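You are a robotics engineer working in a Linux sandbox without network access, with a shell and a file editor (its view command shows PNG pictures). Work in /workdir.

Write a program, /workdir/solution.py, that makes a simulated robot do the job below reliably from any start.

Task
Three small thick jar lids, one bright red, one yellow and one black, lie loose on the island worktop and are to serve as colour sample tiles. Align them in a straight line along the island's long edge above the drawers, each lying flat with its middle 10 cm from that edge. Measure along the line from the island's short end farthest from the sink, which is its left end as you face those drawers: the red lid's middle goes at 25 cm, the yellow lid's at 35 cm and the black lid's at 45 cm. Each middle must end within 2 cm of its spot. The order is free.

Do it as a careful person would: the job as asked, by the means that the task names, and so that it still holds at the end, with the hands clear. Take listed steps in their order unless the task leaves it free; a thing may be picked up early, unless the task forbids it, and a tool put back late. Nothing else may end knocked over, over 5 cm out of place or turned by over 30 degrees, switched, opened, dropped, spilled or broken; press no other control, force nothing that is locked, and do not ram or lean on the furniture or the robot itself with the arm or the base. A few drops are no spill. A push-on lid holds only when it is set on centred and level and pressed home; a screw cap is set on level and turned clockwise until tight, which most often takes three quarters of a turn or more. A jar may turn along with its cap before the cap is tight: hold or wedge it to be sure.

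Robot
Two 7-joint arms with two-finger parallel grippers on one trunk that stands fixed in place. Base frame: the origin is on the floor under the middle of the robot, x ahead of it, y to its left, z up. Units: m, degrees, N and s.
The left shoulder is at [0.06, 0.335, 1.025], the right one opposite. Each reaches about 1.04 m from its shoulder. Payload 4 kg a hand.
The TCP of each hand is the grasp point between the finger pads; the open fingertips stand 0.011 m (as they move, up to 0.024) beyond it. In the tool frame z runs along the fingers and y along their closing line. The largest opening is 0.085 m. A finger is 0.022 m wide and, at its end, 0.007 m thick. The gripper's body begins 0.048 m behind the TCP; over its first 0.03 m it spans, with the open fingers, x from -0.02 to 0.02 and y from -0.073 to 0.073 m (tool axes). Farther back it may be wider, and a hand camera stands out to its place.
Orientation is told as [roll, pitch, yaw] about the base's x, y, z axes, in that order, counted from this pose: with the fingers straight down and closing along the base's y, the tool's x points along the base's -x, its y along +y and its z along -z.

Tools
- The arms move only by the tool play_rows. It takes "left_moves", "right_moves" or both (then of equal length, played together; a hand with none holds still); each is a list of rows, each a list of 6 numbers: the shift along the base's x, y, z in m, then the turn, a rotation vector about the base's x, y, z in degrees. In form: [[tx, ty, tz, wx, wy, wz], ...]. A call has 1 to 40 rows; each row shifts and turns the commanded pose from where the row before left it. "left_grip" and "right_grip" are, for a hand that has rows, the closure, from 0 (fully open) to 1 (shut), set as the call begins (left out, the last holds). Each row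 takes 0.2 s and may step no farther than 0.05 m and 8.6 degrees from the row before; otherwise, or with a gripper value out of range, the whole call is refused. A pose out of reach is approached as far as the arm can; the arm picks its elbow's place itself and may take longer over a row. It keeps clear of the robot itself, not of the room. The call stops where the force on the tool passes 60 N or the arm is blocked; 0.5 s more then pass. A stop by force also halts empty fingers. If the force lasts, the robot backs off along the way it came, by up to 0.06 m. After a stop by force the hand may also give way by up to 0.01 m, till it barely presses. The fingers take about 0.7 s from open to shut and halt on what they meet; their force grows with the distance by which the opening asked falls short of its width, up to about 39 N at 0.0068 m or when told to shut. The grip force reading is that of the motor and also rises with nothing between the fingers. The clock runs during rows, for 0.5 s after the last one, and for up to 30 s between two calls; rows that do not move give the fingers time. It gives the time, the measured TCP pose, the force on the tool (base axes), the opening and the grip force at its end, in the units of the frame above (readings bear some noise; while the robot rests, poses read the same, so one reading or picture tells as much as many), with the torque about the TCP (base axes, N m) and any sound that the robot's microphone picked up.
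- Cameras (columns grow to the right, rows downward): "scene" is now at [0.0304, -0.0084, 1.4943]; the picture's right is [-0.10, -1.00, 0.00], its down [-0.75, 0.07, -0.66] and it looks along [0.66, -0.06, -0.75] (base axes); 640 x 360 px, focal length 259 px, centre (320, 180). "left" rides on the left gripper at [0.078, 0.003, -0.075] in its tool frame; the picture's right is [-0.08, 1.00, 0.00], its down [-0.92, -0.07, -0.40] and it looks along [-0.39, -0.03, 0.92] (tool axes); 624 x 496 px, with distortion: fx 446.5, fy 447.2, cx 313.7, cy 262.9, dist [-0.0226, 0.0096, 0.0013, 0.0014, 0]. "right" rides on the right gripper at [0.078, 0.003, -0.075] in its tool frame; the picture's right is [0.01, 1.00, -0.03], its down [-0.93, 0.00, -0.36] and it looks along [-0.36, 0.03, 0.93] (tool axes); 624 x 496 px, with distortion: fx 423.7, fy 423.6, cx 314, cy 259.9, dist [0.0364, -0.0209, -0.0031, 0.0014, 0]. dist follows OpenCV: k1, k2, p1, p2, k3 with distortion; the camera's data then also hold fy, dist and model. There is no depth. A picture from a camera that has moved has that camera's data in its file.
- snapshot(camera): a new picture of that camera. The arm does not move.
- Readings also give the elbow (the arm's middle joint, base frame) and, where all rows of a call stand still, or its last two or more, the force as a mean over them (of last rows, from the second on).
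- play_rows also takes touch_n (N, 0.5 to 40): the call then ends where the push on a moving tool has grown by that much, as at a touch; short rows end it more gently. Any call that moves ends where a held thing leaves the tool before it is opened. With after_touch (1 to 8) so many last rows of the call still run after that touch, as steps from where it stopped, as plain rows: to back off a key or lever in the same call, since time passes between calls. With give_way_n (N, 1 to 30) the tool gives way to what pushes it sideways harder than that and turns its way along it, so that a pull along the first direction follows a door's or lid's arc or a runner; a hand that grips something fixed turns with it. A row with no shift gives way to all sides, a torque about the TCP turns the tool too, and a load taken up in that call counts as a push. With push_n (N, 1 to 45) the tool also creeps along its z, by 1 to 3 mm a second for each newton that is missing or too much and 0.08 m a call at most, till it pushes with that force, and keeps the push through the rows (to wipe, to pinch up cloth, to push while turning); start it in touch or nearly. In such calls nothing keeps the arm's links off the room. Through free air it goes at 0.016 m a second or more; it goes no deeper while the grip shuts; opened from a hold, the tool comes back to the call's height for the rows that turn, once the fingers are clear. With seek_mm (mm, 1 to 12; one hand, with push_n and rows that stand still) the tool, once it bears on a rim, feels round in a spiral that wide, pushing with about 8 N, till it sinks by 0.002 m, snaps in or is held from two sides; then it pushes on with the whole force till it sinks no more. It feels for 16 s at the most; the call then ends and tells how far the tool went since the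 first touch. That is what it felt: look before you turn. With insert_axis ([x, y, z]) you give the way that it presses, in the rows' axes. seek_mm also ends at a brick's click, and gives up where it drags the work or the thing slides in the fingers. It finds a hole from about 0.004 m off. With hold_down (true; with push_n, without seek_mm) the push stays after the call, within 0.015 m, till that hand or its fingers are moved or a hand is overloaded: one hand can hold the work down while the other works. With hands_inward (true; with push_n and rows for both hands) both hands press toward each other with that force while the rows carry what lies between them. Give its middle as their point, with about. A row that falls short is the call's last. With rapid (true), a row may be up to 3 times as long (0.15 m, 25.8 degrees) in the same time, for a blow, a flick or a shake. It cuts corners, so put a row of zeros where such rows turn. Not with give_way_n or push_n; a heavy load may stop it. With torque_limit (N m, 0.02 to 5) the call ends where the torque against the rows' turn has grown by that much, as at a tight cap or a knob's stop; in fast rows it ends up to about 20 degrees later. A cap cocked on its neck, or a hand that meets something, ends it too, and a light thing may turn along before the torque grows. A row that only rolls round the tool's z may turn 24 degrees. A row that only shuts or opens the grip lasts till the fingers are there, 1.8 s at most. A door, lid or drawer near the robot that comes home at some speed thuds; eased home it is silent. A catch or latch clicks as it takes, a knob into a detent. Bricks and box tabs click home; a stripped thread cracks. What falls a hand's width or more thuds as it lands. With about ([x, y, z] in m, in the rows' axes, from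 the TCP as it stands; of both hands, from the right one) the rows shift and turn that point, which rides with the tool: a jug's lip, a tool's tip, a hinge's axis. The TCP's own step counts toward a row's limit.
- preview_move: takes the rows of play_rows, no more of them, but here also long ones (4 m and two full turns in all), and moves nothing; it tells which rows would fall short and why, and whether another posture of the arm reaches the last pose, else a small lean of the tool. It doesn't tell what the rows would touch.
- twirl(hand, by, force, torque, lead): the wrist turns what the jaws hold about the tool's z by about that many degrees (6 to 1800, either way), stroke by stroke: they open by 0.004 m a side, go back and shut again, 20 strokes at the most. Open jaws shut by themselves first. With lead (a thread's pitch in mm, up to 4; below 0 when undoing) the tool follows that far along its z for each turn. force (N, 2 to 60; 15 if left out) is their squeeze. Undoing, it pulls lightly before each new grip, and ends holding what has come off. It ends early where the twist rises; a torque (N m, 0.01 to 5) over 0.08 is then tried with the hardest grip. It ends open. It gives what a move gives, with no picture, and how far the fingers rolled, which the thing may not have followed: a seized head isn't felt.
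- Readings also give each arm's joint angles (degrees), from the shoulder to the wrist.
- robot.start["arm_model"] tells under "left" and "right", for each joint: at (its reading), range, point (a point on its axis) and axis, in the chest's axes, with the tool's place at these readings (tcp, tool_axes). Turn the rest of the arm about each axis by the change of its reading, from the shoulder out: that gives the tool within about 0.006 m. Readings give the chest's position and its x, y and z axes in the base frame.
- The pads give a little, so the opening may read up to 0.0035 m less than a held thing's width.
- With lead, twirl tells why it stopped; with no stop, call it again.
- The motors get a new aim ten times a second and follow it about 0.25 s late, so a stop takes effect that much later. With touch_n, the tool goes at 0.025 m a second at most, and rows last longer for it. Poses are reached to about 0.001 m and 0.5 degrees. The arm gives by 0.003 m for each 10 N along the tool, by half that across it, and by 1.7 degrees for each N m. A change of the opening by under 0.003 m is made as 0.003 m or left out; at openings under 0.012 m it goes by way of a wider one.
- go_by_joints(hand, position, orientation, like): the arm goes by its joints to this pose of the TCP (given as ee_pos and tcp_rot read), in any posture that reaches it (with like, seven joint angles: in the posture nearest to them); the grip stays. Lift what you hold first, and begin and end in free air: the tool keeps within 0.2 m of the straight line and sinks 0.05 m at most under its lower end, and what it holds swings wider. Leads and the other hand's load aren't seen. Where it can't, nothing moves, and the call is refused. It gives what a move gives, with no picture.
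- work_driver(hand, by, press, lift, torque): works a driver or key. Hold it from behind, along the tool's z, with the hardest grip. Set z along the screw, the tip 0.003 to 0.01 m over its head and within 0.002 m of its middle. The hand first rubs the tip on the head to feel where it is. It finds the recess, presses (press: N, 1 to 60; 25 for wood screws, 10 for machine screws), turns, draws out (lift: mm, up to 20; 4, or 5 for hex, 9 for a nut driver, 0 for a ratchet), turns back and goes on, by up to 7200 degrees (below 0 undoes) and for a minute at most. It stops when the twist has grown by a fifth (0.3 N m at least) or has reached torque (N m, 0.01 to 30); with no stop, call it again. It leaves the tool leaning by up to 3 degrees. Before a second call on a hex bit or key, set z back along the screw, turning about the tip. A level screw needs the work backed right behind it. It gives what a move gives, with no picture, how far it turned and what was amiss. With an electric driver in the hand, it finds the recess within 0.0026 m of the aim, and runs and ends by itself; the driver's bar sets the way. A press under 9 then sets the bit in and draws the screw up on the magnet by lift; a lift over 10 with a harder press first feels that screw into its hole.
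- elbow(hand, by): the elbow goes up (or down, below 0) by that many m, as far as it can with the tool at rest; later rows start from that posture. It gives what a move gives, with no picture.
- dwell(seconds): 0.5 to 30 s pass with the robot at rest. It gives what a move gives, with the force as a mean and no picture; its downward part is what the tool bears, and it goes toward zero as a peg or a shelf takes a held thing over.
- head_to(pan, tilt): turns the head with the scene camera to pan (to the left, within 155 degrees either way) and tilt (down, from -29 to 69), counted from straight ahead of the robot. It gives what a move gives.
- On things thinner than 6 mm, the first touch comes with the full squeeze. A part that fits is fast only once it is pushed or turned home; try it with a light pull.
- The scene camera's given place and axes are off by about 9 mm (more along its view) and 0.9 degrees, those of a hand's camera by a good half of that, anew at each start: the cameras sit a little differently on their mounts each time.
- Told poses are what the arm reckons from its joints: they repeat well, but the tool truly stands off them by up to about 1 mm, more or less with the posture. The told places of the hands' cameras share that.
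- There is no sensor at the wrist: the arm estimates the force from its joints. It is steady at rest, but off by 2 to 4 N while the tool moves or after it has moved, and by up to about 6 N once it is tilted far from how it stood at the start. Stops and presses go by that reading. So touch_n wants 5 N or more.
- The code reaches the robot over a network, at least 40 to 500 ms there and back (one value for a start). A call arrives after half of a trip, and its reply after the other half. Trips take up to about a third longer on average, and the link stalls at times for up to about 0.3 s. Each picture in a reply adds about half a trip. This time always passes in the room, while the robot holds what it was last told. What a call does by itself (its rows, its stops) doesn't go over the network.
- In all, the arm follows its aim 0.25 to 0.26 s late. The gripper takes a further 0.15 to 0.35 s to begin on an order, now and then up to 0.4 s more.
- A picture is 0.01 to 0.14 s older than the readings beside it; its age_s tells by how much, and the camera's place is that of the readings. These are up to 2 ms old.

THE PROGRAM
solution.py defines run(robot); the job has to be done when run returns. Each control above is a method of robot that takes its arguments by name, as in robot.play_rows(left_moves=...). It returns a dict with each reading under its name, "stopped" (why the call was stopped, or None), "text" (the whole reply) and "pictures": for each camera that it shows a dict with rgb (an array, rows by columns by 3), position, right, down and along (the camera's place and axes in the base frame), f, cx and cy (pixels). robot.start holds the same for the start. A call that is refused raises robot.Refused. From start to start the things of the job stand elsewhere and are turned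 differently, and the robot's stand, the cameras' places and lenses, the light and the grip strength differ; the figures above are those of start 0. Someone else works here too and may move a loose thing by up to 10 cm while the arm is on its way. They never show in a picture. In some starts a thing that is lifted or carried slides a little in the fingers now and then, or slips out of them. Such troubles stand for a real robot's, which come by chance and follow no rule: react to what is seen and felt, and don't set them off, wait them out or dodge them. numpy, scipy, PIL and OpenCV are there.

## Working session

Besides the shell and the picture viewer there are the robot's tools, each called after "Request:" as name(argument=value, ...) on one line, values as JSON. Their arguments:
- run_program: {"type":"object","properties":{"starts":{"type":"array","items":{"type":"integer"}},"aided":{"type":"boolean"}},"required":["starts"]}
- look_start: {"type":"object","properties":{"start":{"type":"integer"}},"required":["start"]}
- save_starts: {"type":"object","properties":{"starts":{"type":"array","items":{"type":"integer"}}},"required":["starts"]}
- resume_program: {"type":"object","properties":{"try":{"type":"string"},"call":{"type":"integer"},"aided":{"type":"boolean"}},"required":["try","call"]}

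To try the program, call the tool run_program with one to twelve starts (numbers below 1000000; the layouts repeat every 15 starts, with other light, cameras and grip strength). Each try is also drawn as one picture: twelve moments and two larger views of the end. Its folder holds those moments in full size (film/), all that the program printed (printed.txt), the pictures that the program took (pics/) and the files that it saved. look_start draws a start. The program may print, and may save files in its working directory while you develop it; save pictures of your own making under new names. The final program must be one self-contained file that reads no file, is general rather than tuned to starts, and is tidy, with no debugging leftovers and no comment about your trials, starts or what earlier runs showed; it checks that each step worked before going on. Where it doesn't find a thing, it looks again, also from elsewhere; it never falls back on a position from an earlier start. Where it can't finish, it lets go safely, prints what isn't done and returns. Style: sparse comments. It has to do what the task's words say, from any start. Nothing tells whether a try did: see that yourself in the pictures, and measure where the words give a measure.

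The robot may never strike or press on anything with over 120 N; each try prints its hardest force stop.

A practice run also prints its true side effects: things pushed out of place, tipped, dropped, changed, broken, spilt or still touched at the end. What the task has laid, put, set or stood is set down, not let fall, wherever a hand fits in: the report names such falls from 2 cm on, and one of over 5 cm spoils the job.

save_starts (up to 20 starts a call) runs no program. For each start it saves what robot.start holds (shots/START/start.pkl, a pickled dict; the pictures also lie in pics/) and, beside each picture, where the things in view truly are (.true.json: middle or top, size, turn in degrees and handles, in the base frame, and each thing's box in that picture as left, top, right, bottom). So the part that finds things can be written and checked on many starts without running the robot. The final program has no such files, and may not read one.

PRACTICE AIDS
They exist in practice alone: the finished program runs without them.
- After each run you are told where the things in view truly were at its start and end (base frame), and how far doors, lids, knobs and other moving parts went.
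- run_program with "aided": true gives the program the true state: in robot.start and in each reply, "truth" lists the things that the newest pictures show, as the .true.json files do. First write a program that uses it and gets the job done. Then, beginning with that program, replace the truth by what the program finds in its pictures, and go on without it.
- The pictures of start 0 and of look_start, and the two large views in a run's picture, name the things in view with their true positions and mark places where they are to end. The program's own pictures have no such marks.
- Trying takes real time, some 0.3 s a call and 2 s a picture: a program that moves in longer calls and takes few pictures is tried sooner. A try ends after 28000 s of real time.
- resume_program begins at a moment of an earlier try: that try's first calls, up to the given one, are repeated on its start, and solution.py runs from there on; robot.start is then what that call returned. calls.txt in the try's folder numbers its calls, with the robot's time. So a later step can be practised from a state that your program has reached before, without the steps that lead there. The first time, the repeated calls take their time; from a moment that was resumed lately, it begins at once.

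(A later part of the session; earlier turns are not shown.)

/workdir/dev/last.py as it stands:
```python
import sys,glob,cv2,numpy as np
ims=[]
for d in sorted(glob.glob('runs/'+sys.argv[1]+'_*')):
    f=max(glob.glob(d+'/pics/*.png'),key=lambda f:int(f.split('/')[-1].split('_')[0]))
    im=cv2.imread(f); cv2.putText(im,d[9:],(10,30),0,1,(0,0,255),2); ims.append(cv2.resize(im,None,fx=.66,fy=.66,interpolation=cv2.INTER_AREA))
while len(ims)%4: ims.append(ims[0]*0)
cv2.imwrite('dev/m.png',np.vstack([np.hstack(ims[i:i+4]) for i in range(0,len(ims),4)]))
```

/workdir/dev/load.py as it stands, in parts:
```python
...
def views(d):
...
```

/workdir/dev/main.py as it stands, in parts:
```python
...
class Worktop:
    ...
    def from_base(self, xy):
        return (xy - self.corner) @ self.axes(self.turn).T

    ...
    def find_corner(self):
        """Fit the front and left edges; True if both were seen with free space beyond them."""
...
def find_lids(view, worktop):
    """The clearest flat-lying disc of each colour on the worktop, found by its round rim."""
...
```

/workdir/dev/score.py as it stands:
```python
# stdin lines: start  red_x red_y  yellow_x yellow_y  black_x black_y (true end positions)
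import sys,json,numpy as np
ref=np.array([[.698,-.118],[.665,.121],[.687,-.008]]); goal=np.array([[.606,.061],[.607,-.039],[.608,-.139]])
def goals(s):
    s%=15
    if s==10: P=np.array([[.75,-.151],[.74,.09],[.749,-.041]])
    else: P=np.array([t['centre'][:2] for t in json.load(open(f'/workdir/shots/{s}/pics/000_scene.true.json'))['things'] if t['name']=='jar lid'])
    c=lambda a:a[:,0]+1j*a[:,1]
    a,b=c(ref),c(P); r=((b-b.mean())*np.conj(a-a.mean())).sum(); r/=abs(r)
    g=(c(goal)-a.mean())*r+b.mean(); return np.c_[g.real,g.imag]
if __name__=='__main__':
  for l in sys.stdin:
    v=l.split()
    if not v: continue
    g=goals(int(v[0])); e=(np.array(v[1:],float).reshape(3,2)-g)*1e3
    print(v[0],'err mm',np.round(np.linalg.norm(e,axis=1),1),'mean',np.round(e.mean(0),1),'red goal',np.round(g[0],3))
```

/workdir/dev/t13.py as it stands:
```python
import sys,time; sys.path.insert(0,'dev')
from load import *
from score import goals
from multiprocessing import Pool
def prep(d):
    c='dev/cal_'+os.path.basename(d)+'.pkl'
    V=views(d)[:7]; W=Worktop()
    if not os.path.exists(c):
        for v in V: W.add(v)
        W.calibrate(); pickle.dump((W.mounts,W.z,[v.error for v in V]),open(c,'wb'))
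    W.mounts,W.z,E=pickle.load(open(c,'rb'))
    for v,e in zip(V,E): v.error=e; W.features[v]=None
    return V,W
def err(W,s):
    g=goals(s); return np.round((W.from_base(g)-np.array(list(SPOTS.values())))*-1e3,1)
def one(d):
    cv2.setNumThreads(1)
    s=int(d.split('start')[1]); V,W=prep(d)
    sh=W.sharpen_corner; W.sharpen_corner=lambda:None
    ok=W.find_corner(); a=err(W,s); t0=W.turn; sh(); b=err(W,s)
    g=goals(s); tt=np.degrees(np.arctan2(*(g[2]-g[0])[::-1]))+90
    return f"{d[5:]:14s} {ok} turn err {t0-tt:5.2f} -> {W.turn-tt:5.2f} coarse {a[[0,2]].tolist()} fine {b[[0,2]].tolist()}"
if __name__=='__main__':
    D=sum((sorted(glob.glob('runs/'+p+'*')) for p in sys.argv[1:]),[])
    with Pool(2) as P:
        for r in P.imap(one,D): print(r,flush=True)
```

Request:
run_program(starts=[224,225,226,227,228,229,230,231,232,233,234,235])

```text
start 224: the program ran to its end; ended at 105 s after 56 calls; force stops 0; side effects: none; picture: runs/019_start224/film.png
truly, at the start (base frame, m): jar lid middle [0.713, -0.151, 0.896], turned -89.0 degrees; jar lid middle [0.68, 0.088, 0.896], turned -89.0 degrees; jar lid middle [0.701, -0.041, 0.896], turned -89.0 degrees
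truly, at the end (base frame, m): jar lid middle [0.621, 0.028, 0.896], turned -72.0 degrees; jar lid middle [0.621, -0.073, 0.896], turned -98.0 degrees; jar lid middle [0.623, -0.172, 0.896], turned -98.0 degrees; trout print middle [0.895, 0.081, 0.891], its own corners [[0.74, 0.167, 0.891], [0.773, -0.047, 0.891], [1.049, -0.004, 0.892], [1.016, 0.209, 0.892]], 100% lying open; top tool cabinet drawer middle [0.759, -0.041, 0.762], slid to 0.0 (shut 0.0, open 0.475)
truly, parts that move: top tool cabinet drawer slides from 0 (shut) to 475 (open) mm: 0 at the start, 0 to 0 on the way, 0 at the end; second tool cabinet drawer slides from 0 (shut) to 475 (open) mm: 0 at the start, 0 to 0 on the way, 0 at the end; third tool cabinet drawer slides from 0 (shut) to 475 (open) mm: 0 at the start, 0 to 0 on the way, 0 at the end
Done: all three lids lie on their spots.

start 225: the program ran to its end; ended at 104 s after 56 calls; force stops 0; side effects: none; picture: runs/019_start225/film.png
truly, at the start (base frame, m): jar lid middle [0.698, -0.118, 0.907], turned -89.0 degrees; jar lid middle [0.665, 0.121, 0.907], turned -89.0 degrees; jar lid middle [0.687, -0.008, 0.907], turned -89.0 degrees
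truly, at the end (base frame, m): jar lid middle [0.604, 0.058, 0.907], turned -72.0 degrees; jar lid middle [0.607, -0.042, 0.907], turned -99.0 degrees; jar lid middle [0.608, -0.14, 0.907], turned -98.0 degrees; trout print middle [0.88, 0.113, 0.902], its own corners [[0.726, 0.199, 0.902], [0.759, -0.014, 0.902], [1.034, 0.027, 0.902], [1.002, 0.241, 0.902]], 100% lying open; top tool cabinet drawer middle [0.744, -0.008, 0.773], slid to 0.0 (shut 0.0, open 0.475)
truly, parts that move: top tool cabinet drawer slides from 0 (shut) to 475 (open) mm: 0 at the start, 0 to 0 on the way, 0 at the end; second tool cabinet drawer slides from 0 (shut) to 475 (open) mm: 0 at the start, 0 to 0 on the way, 0 at the end; third tool cabinet drawer slides from 0 (shut) to 475 (open) mm: 0 at the start, 0 to 0 on the way, 0 at the end
Done: all three lids lie on their spots.

start 226: the program ran to its end; ended at 237 s after 98 calls; force stops 0; side effects: none; picture: runs/019_start226/film.png
truly, at the start (base frame, m): jar lid middle [0.735, -0.081, 0.898], turned -88.0 degrees; jar lid middle [0.696, 0.158, 0.898], turned -88.0 degrees; jar lid middle [0.721, 0.029, 0.898], turned -88.0 degrees
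truly, at the end (base frame, m): jar lid middle [0.638, 0.094, 0.898], turned -53.0 degrees; jar lid middle [0.642, -0.007, 0.898], turned -122.0 degrees; jar lid middle [0.645, -0.105, 0.898], turned -8.0 degrees; trout print middle [0.911, 0.156, 0.893], its own corners [[0.755, 0.238, 0.893], [0.793, 0.025, 0.893], [1.068, 0.075, 0.894], [1.03, 0.287, 0.894]], 100% lying open; top tool cabinet drawer middle [0.779, 0.031, 0.764], slid to 0.0 (shut 0.0, open 0.475)
truly, parts that move: top tool cabinet drawer slides from 0 (shut) to 475 (open) mm: 0 at the start, 0 to 0 on the way, 0 at the end; second tool cabinet drawer slides from 0 (shut) to 475 (open) mm: 0 at the start, 0 to 0 on the way, 0 at the end; third tool cabinet drawer slides from 0 (shut) to 475 (open) mm: 0 at the start, 0 to 0 on the way, 0 at the end
Looking again: stopped in row 6 (right hand): the held thing left the tool; the commanded pose is now the measured one
Done: all three lids lie on their spots.

start 227: the program ran to its end; ended at 111 s after 56 calls; force stops 0; side effects: none; picture: runs/019_start227/film.png
truly, at the start (base frame, m): jar lid middle [0.699, -0.165, 0.902], turned -96.0 degrees; jar lid middle [0.695, 0.077, 0.902], turned -96.0 degrees; jar lid middle [0.701, -0.055, 0.902], turned -96.0 degrees
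truly, at the end (base frame, m): jar lid middle [0.627, 0.022, 0.902], turned -78.0 degrees; jar lid middle [0.617, -0.077, 0.902], turned -105.0 degrees; jar lid middle [0.605, -0.184, 0.902], turned -103.0 degrees; trout print middle [0.908, 0.043, 0.897], its own corners [[0.765, 0.147, 0.897], [0.772, -0.069, 0.897], [1.051, -0.06, 0.897], [1.044, 0.155, 0.897]], 100% lying open; top tool cabinet drawer middle [0.758, -0.061, 0.768], slid to 0.0 (shut 0.0, open 0.475)
truly, parts that move: top tool cabinet drawer slides from 0 (shut) to 475 (open) mm: 0 at the start, 0 to 0 on the way, 0 at the end; second tool cabinet drawer slides from 0 (shut) to 475 (open) mm: 0 at the start, 0 to 0 on the way, 0 at the end; third tool cabinet drawer slides from 0 (shut) to 475 (open) mm: 0 at the start, 0 to 0 on the way, 0 at the end
Done: all three lids lie on their spots.

start 228: the program ran to its end; ended at 173 s after 83 calls; force stops 0; side effects: none; picture: runs/019_start228/film.png
truly, at the start (base frame, m): jar lid middle [0.779, -0.083, 0.896], turned -84.0 degrees; jar lid middle [0.725, 0.153, 0.896], turned -84.0 degrees; jar lid middle [0.758, 0.025, 0.896], turned -84.0 degrees
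truly, at the end (base frame, m): jar lid middle [0.67, 0.083, 0.896], turned -69.0 degrees; jar lid middle [0.678, -0.019, 0.896], turned -97.0 degrees; jar lid middle [0.691, -0.115, 0.896], turned -96.0 degrees; trout print middle [0.94, 0.164, 0.89], its own corners [[0.779, 0.236, 0.89], [0.83, 0.026, 0.89], [1.101, 0.092, 0.891], [1.05, 0.302, 0.891]], 100% lying open; top tool cabinet drawer middle [0.815, 0.031, 0.761], slid to 0.0 (shut 0.0, open 0.475)
truly, parts that move: top tool cabinet drawer slides from 0 (shut) to 475 (open) mm: 0 at the start, 0 to 0 on the way, 0 at the end; second tool cabinet drawer slides from 0 (shut) to 475 (open) mm: 0 at the start, 0 to 0 on the way, 0 at the end; third tool cabinet drawer slides from 0 (shut) to 475 (open) mm: 0 at the start, 0 to 0 on the way, 0 at the end
Done: all three lids lie on their spots.

start 229: the program ran to its end; ended at 110 s after 56 calls; force stops 0; side effects: none; picture: runs/019_start229/film.png
truly, at the start (base frame, m): jar lid middle [0.677, -0.193, 0.908], turned -94.0 degrees; jar lid middle [0.663, 0.049, 0.908], turned -94.0 degrees; jar lid middle [0.675, -0.082, 0.908], turned -94.0 degrees
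truly, at the end (base frame, m): jar lid middle [0.598, -0.011, 0.908], turned -75.0 degrees; jar lid middle [0.593, -0.11, 0.908], turned -105.0 degrees; jar lid middle [0.586, -0.21, 0.908], turned -103.0 degrees; trout print middle [0.877, 0.024, 0.902], its own corners [[0.73, 0.122, 0.902], [0.746, -0.094, 0.902], [1.024, -0.073, 0.903], [1.008, 0.142, 0.903]], 100% lying open; top tool cabinet drawer middle [0.732, -0.086, 0.773], slid to 0.0 (shut 0.0, open 0.475)
truly, parts that move: top tool cabinet drawer slides from 0 (shut) to 475 (open) mm: 0 at the start, 0 to 0 on the way, 0 at the end; second tool cabinet drawer slides from 0 (shut) to 475 (open) mm: 0 at the start, 0 to 0 on the way, 0 at the end; third tool cabinet drawer slides from 0 (shut) to 475 (open) mm: 0 at the start, 0 to 0 on the way, 0 at the end
Done: all three lids lie on their spots.

start 230: the program ran to its end; ended at 107 s after 56 calls; force stops 0; side effects: none; picture: runs/019_start230/film.png
truly, at the start (base frame, m): jar lid middle [0.707, -0.22, 0.897], turned -95.0 degrees; jar lid middle [0.697, 0.022, 0.897], turned -95.0 degrees; jar lid middle [0.706, -0.109, 0.897], turned -95.0 degrees
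truly, at the end (base frame, m): jar lid middle [0.631, -0.036, 0.897], turned -77.0 degrees; jar lid middle [0.624, -0.136, 0.897], turned -104.0 degrees; jar lid middle [0.615, -0.236, 0.897], turned -104.0 degrees; trout print middle [0.91, -0.005, 0.892], its own corners [[0.765, 0.094, 0.892], [0.777, -0.121, 0.892], [1.056, -0.105, 0.892], [1.043, 0.11, 0.893]], 100% lying open; top tool cabinet drawer middle [0.764, -0.114, 0.763], slid to 0.0 (shut 0.0, open 0.475)
truly, parts that move: top tool cabinet drawer slides from 0 (shut) to 475 (open) mm: 0 at the start, 0 to 0 on the way, 0 at the end; second tool cabinet drawer slides from 0 (shut) to 475 (open) mm: 0 at the start, 0 to 0 on the way, 0 at the end; third tool cabinet drawer slides from 0 (shut) to 475 (open) mm: 0 at the start, 0 to 0 on the way, 0 at the end
Done: all three lids lie on their spots.

start 231: the program ran to its end; ended at 131 s after 66 calls; force stops 0; side effects: none; picture: runs/019_start231/film.png
truly, at the start (base frame, m): jar lid middle [0.738, -0.203, 0.905], turned -95.0 degrees; jar lid middle [0.728, 0.039, 0.905], turned -95.0 degrees; jar lid middle [0.737, -0.092, 0.905], turned -95.0 degrees
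truly, at the end (base frame, m): jar lid middle [0.665, -0.015, 0.905], turned -80.0 degrees; jar lid middle [0.654, -0.116, 0.905], turned -104.0 degrees; jar lid middle [0.646, -0.215, 0.905], turned -104.0 degrees; trout print middle [0.942, 0.011, 0.9], its own corners [[0.797, 0.111, 0.9], [0.808, -0.105, 0.9], [1.087, -0.09, 0.9], [1.075, 0.126, 0.9]], 100% lying open; top tool cabinet drawer middle [0.795, -0.097, 0.771], slid to 0.0 (shut 0.0, open 0.475)
truly, parts that move: top tool cabinet drawer slides from 0 (shut) to 475 (open) mm: 0 at the start, 0 to 0 on the way, 0 at the end; second tool cabinet drawer slides from 0 (shut) to 475 (open) mm: 0 at the start, 0 to 0 on the way, 0 at the end; third tool cabinet drawer slides from 0 (shut) to 475 (open) mm: 0 at the start, 0 to 0 on the way, 0 at the end
Looking again: stopped in row 12 (right hand): the held thing left the tool; the commanded pose is now the measured one
Done: all three lids lie on their spots.

start 232: the program ran to its end; ended at 108 s after 56 calls; force stops 0; side effects: none; picture: runs/019_start232/film.png
truly, at the start (base frame, m): jar lid middle [0.7, -0.143, 0.912], turned -91.0 degrees; jar lid middle [0.673, 0.097, 0.912], turned -91.0 degrees; jar lid middle [0.691, -0.033, 0.912], turned -91.0 degrees
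truly, at the end (base frame, m): jar lid middle [0.612, 0.038, 0.912], turned -73.0 degrees; jar lid middle [0.61, -0.063, 0.912], turned -99.0 degrees; jar lid middle [0.61, -0.163, 0.912], turned -99.0 degrees; trout print middle [0.888, 0.085, 0.907], its own corners [[0.735, 0.174, 0.907], [0.763, -0.04, 0.907], [1.04, -0.004, 0.907], [1.012, 0.21, 0.907]], 100% lying open; top tool cabinet drawer middle [0.749, -0.034, 0.778], slid to 0.0 (shut 0.0, open 0.475)
truly, parts that move: top tool cabinet drawer slides from 0 (shut) to 475 (open) mm: 0 at the start, 0 to 0 on the way, 0 at the end; second tool cabinet drawer slides from 0 (shut) to 475 (open) mm: 0 at the start, 0 to 0 on the way, 0 at the end; third tool cabinet drawer slides from 0 (shut) to 475 (open) mm: 0 at the start, 0 to 0 on the way, 0 at the end
Done: all three lids lie on their spots.

start 233: the program ran to its end; ended at 132 s after 72 calls; force stops 0; side effects: none; picture: runs/019_start233/film.png
truly, at the start (base frame, m): jar lid middle [0.703, -0.029, 0.898], turned -84.0 degrees; jar lid middle [0.647, 0.206, 0.898], turned -84.0 degrees; jar lid middle [0.681, 0.079, 0.898], turned -84.0 degrees
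truly, at the end (base frame, m): jar lid middle [0.593, 0.138, 0.898], turned -75.0 degrees; jar lid middle [0.605, 0.039, 0.898], turned -96.0 degrees; jar lid middle [0.613, -0.061, 0.898], turned -92.0 degrees; trout print middle [0.862, 0.219, 0.893], its own corners [[0.701, 0.29, 0.893], [0.753, 0.08, 0.893], [1.024, 0.148, 0.893], [0.971, 0.358, 0.893]], 100% lying open; top tool cabinet drawer middle [0.738, 0.085, 0.764], slid to 0.0 (shut 0.0, open 0.475)
truly, parts that move: top tool cabinet drawer slides from 0 (shut) to 475 (open) mm: 0 at the start, 0 to 0 on the way, 0 at the end; second tool cabinet drawer slides from 0 (shut) to 475 (open) mm: 0 at the start, 0 to 0 on the way, 0 at the end; third tool cabinet drawer slides from 0 (shut) to 475 (open) mm: 0 at the start, 0 to 0 on the way, 0 at the end
Done: all three lids lie on their spots.

start 234: the program ran to its end; ended at 125 s after 56 calls; force stops 0; side effects: none; picture: runs/019_start234/film.png
truly, at the start (base frame, m): jar lid middle [0.729, -0.168, 0.905], turned -95.0 degrees; jar lid middle [0.72, 0.073, 0.905], turned -95.0 degrees; jar lid middle [0.729, -0.058, 0.905], turned -95.0 degrees
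truly, at the end (base frame, m): jar lid middle [0.655, 0.024, 0.905], turned -79.0 degrees; jar lid middle [0.647, -0.08, 0.905], turned -102.0 degrees; jar lid middle [0.637, -0.181, 0.905], turned -103.0 degrees; trout print middle [0.933, 0.045, 0.9], its own corners [[0.788, 0.145, 0.9], [0.8, -0.07, 0.9], [1.078, -0.055, 0.901], [1.067, 0.16, 0.901]], 100% lying open; top tool cabinet drawer middle [0.786, -0.063, 0.771], slid to 0.0 (shut 0.0, open 0.475)
truly, parts that move: top tool cabinet drawer slides from 0 (shut) to 475 (open) mm: 0 at the start, 0 to 0 on the way, 0 at the end; second tool cabinet drawer slides from 0 (shut) to 475 (open) mm: 0 at the start, 0 to 0 on the way, 0 at the end; third tool cabinet drawer slides from 0 (shut) to 475 (open) mm: 0 at the start, 0 to 0 on the way, 0 at the end
Done: all three lids lie on their spots.

start 235: the program ran to its end; ended at 137 s after 73 calls; force stops 0; side effects: none; picture: runs/019_start235/film.png
truly, at the start (base frame, m): jar lid middle [0.75, -0.151, 0.913], turned -95.0 degrees; jar lid middle [0.74, 0.09, 0.913], turned -95.0 degrees; jar lid middle [0.749, -0.041, 0.913], turned -95.0 degrees
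truly, at the end (base frame, m): jar lid middle [0.675, 0.037, 0.913], turned -81.0 degrees; jar lid middle [0.665, -0.064, 0.913], turned -108.0 degrees; jar lid middle [0.657, -0.163, 0.913], turned -102.0 degrees; trout print middle [0.953, 0.063, 0.907], its own corners [[0.808, 0.163, 0.907], [0.82, -0.053, 0.907], [1.099, -0.037, 0.908], [1.086, 0.179, 0.908]], 100% lying open; top tool cabinet drawer middle [0.806, -0.046, 0.778], slid to 0.0 (shut 0.0, open 0.475)
truly, parts that move: top tool cabinet drawer slides from 0 (shut) to 475 (open) mm: 0 at the start, 0 to 0 on the way, 0 at the end; second tool cabinet drawer slides from 0 (shut) to 475 (open) mm: 0 at the start, 0 to 0 on the way, 0 at the end; third tool cabinet drawer slides from 0 (shut) to 475 (open) mm: 0 at the start, 0 to 0 on the way, 0 at the end
Done: all three lids lie on their spots.
```

```bash
cd /workdir && python dev/score.py <<'EOF'
224 .621 .028 .621 -.073 .623 -.172
225 .604 .058 .607 -.042 .608 -.14
226 .638 .094 .642 -.007 .645 -.105
227 .627 .022 .617 -.077 .605 -.184
228 .67 .083 .678 -.019 .691 -.115
229 .598 -.011 .593 -.11 .586 -.21
230 .631 -.036 .624 -.136 .615 -.236
231 .665 -.015 .654 -.116 .646 -.215
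232 .612 .038 .61 -.063 .61 -.163
233 .593 .138 .605 .039 .613 -.061
234 .655 .024 .647 -.08 .637 -.181
235 .675 .037 .665 -.064 .657 -.163
EOF
python dev/last.py 019; diff solution.py dev/main.py && echo same
```

```text
224 err mm [0.3 1.2 0.4] mean [ 0.  -0.3] red goal [0.621 0.028]
225 err mm [3.6 3.  1. ] mean [-0.7 -2.3] red goal [0.606 0.061]
226 err mm [2.1 3.1 1.3] mean [-0.3 -2.1] red goal [0.638 0.096]
227 err mm [2.8 1.8 9.3] mean [-1.7 -4.1] red goal [0.629 0.024]
228 err mm [4.6 7.5 3.3] mean [-1.6 -4.8] red goal [0.671 0.087]
229 err mm [4.5 3.5 3.8] mean [-0.3 -3.8] red goal [ 0.6   -0.007]
230 err mm [3.7 3.8 4.2] mean [-0.4 -3.8] red goal [ 0.632 -0.033]
231 err mm [1.7 1.1 0.3] mean [ 0.2 -0.2] red goal [ 0.663 -0.016]
232 err mm [0.4 1.5 1.5] mean [-0.1 -0.9] red goal [0.612 0.038]
233 err mm [2.5 1.9 3.3] mean [-1.  -2.1] red goal [0.594 0.14 ]
234 err mm [4.9 0.9 0.9] mean [0.  1.5] red goal [0.655 0.019]
235 err mm [1.3 1.8 1.3] mean [-1.1  0.5] red goal [0.675 0.036]
same
```

View /workdir/dev/m.png

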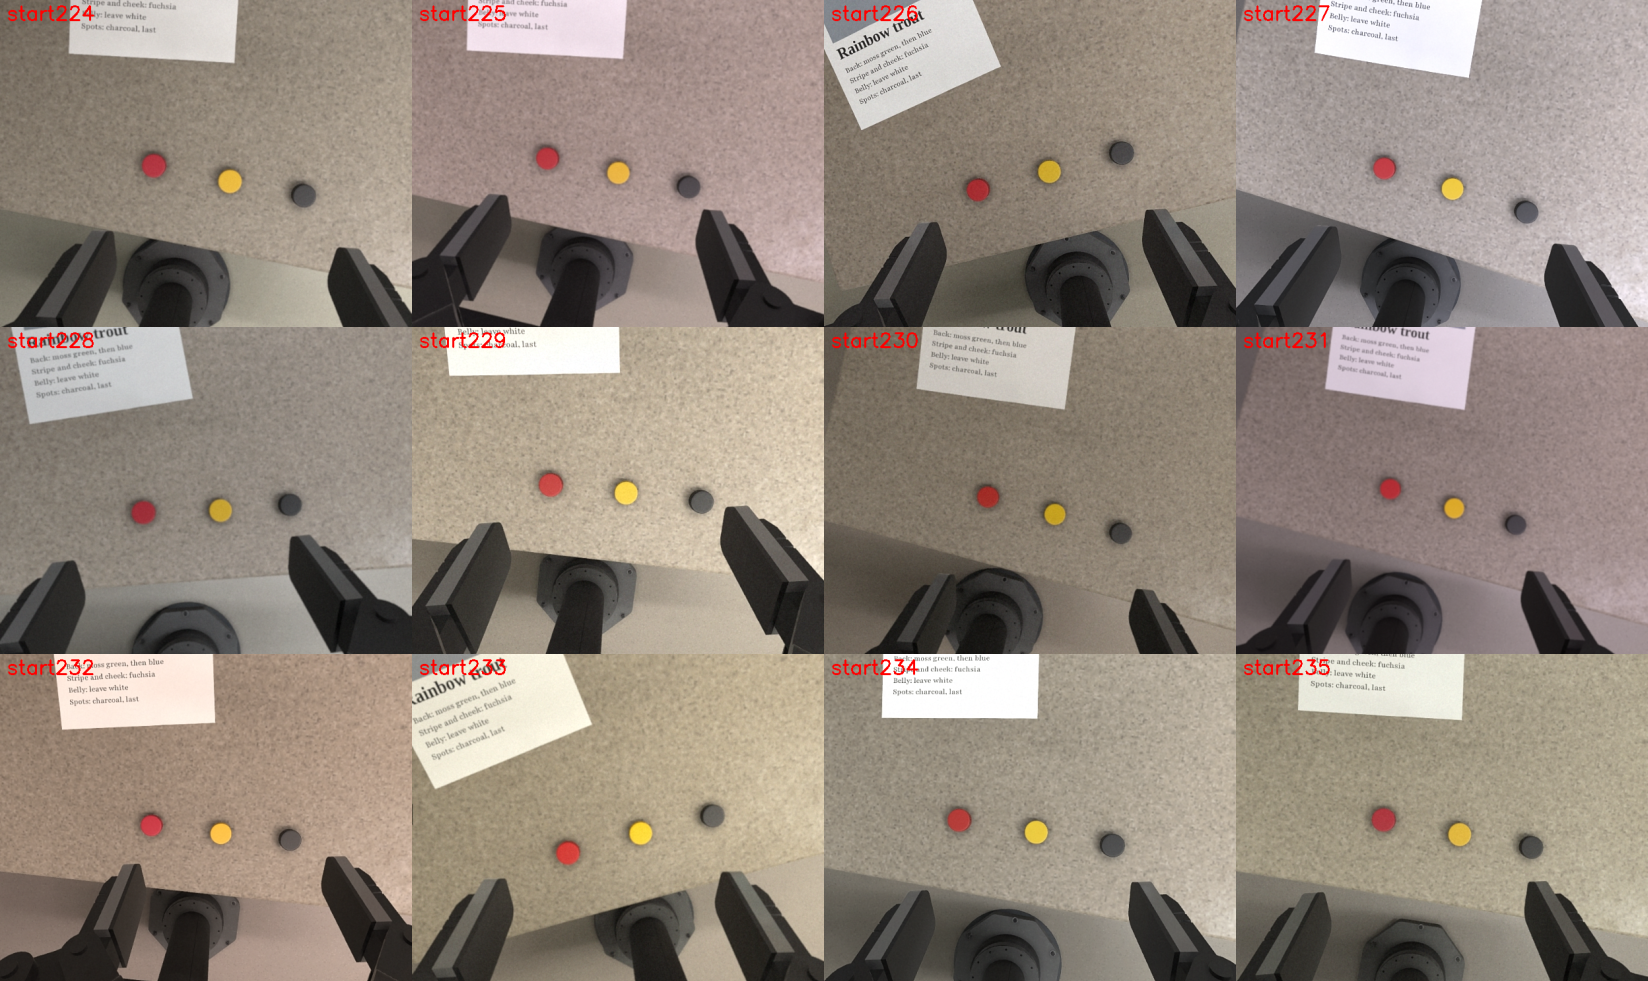

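Request:
save_starts(starts=[226,228,231,233,235])

```text
shots/226: start.pkl, pics/000_scene.true.json, pics/000_right.true.json, pics/000_left.true.json
shots/228: start.pkl, pics/000_scene.true.json, pics/000_right.true.json, pics/000_left.true.json
shots/231: start.pkl, pics/000_scene.true.json, pics/000_right.true.json, pics/000_left.true.json
shots/233: start.pkl, pics/000_scene.true.json, pics/000_right.true.json, pics/000_left.true.json
shots/235: start.pkl, pics/000_scene.true.json, pics/000_right.true.json, pics/000_left.true.json
```

```bash
cd /workdir && python - <<'EOF'
import sys; sys.path.insert(0,'dev')
from t13 import *
for s in (226,228,231,233,235):
    d=f'runs/019_start{s}'; _,W=prep(d); W.find_corner(); print('==',s)
    for v in views(d)[7:]:
        v.error=W.mounts[v.camera]; print(v.name.split('/')[-1][:-4],' '.join('%s(%d,%d)%s'%(c,*np.round(W.from_base(l.xy)*1e3),'U'*bool(l.upside_down)) for c,l in find_lids(v,W).items()))
EOF
```

```text
== 226
025_right black(318,181) yellow(187,162) red(429,191)
035_right black(318,181)
046_right black(331,193)U yellow(187,162) red(427,191)
048_right black(331,195)U
059_right black(300,101)U yellow(188,161)
070_left black(301,99)U
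085_left black(303,98)
089_right red(429,191)
099_right yellow(188,162) red(251,100) black(301,100)
103_left yellow(188,160)
112_left yellow(351,100) black(303,99)
114_left yellow(351,100) black(302,98) red(249,99)
124_left black(449,100)
126_left yellow(351,100) black(450,101) red(251,101)
== 228
025_right black(317,181) yellow(187,162) red(426,191)
035_right black(317,181)
045_right black(440,96) red(427,191)
048_right black(440,96)
059_right black(463,102) red(427,191)
069_left yellow(189,160)
080_left yellow(353,97) black(462,102)
084_right black(463,102)
093_right yellow(353,97) black(449,100) red(428,192)
096_right red(427,191)
105_right red(251,99)
108_right black(448,101) yellow(353,97) red(251,100)
== 231
025_right black(318,181) yellow(190,161) red(428,190)
034_right black(320,180) red(431,190)
045_right red(429,190) black(449,100)
047_right yellow(189,160)
058_right yellow(351,100) red(431,192)
060_right red(429,190)
071_right yellow(350,100) black(448,101) red(286,104)
073_right red(288,101)
083_right red(250,100)
086_right yellow(350,100) black(448,101) red(248,102)
== 233
025_right yellow(188,161) black(317,180) red(426,191)
034_right black(317,181)
044_right black(450,98)
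054_left yellow(187,160)
065_left yellow(338,109) black(449,99)
067_left yellow(338,108)
077_left yellow(349,101) black(449,99)
079_left red(427,191)
089_left yellow(351,100) red(249,100)
092_left yellow(349,101) black(449,100) red(250,100)
== 235
025_right black(321,181) yellow(191,161) red(430,190)
034_right black(321,182)
045_right black(450,100) red(431,191)
055_left yellow(191,161)
066_left yellow(351,99) black(452,98)
070_right red(431,191)
080_right red(243,92)
082_right red(244,91)
092_right red(250,101)
094_right black(448,100) yellow(351,100) red(250,102)
```

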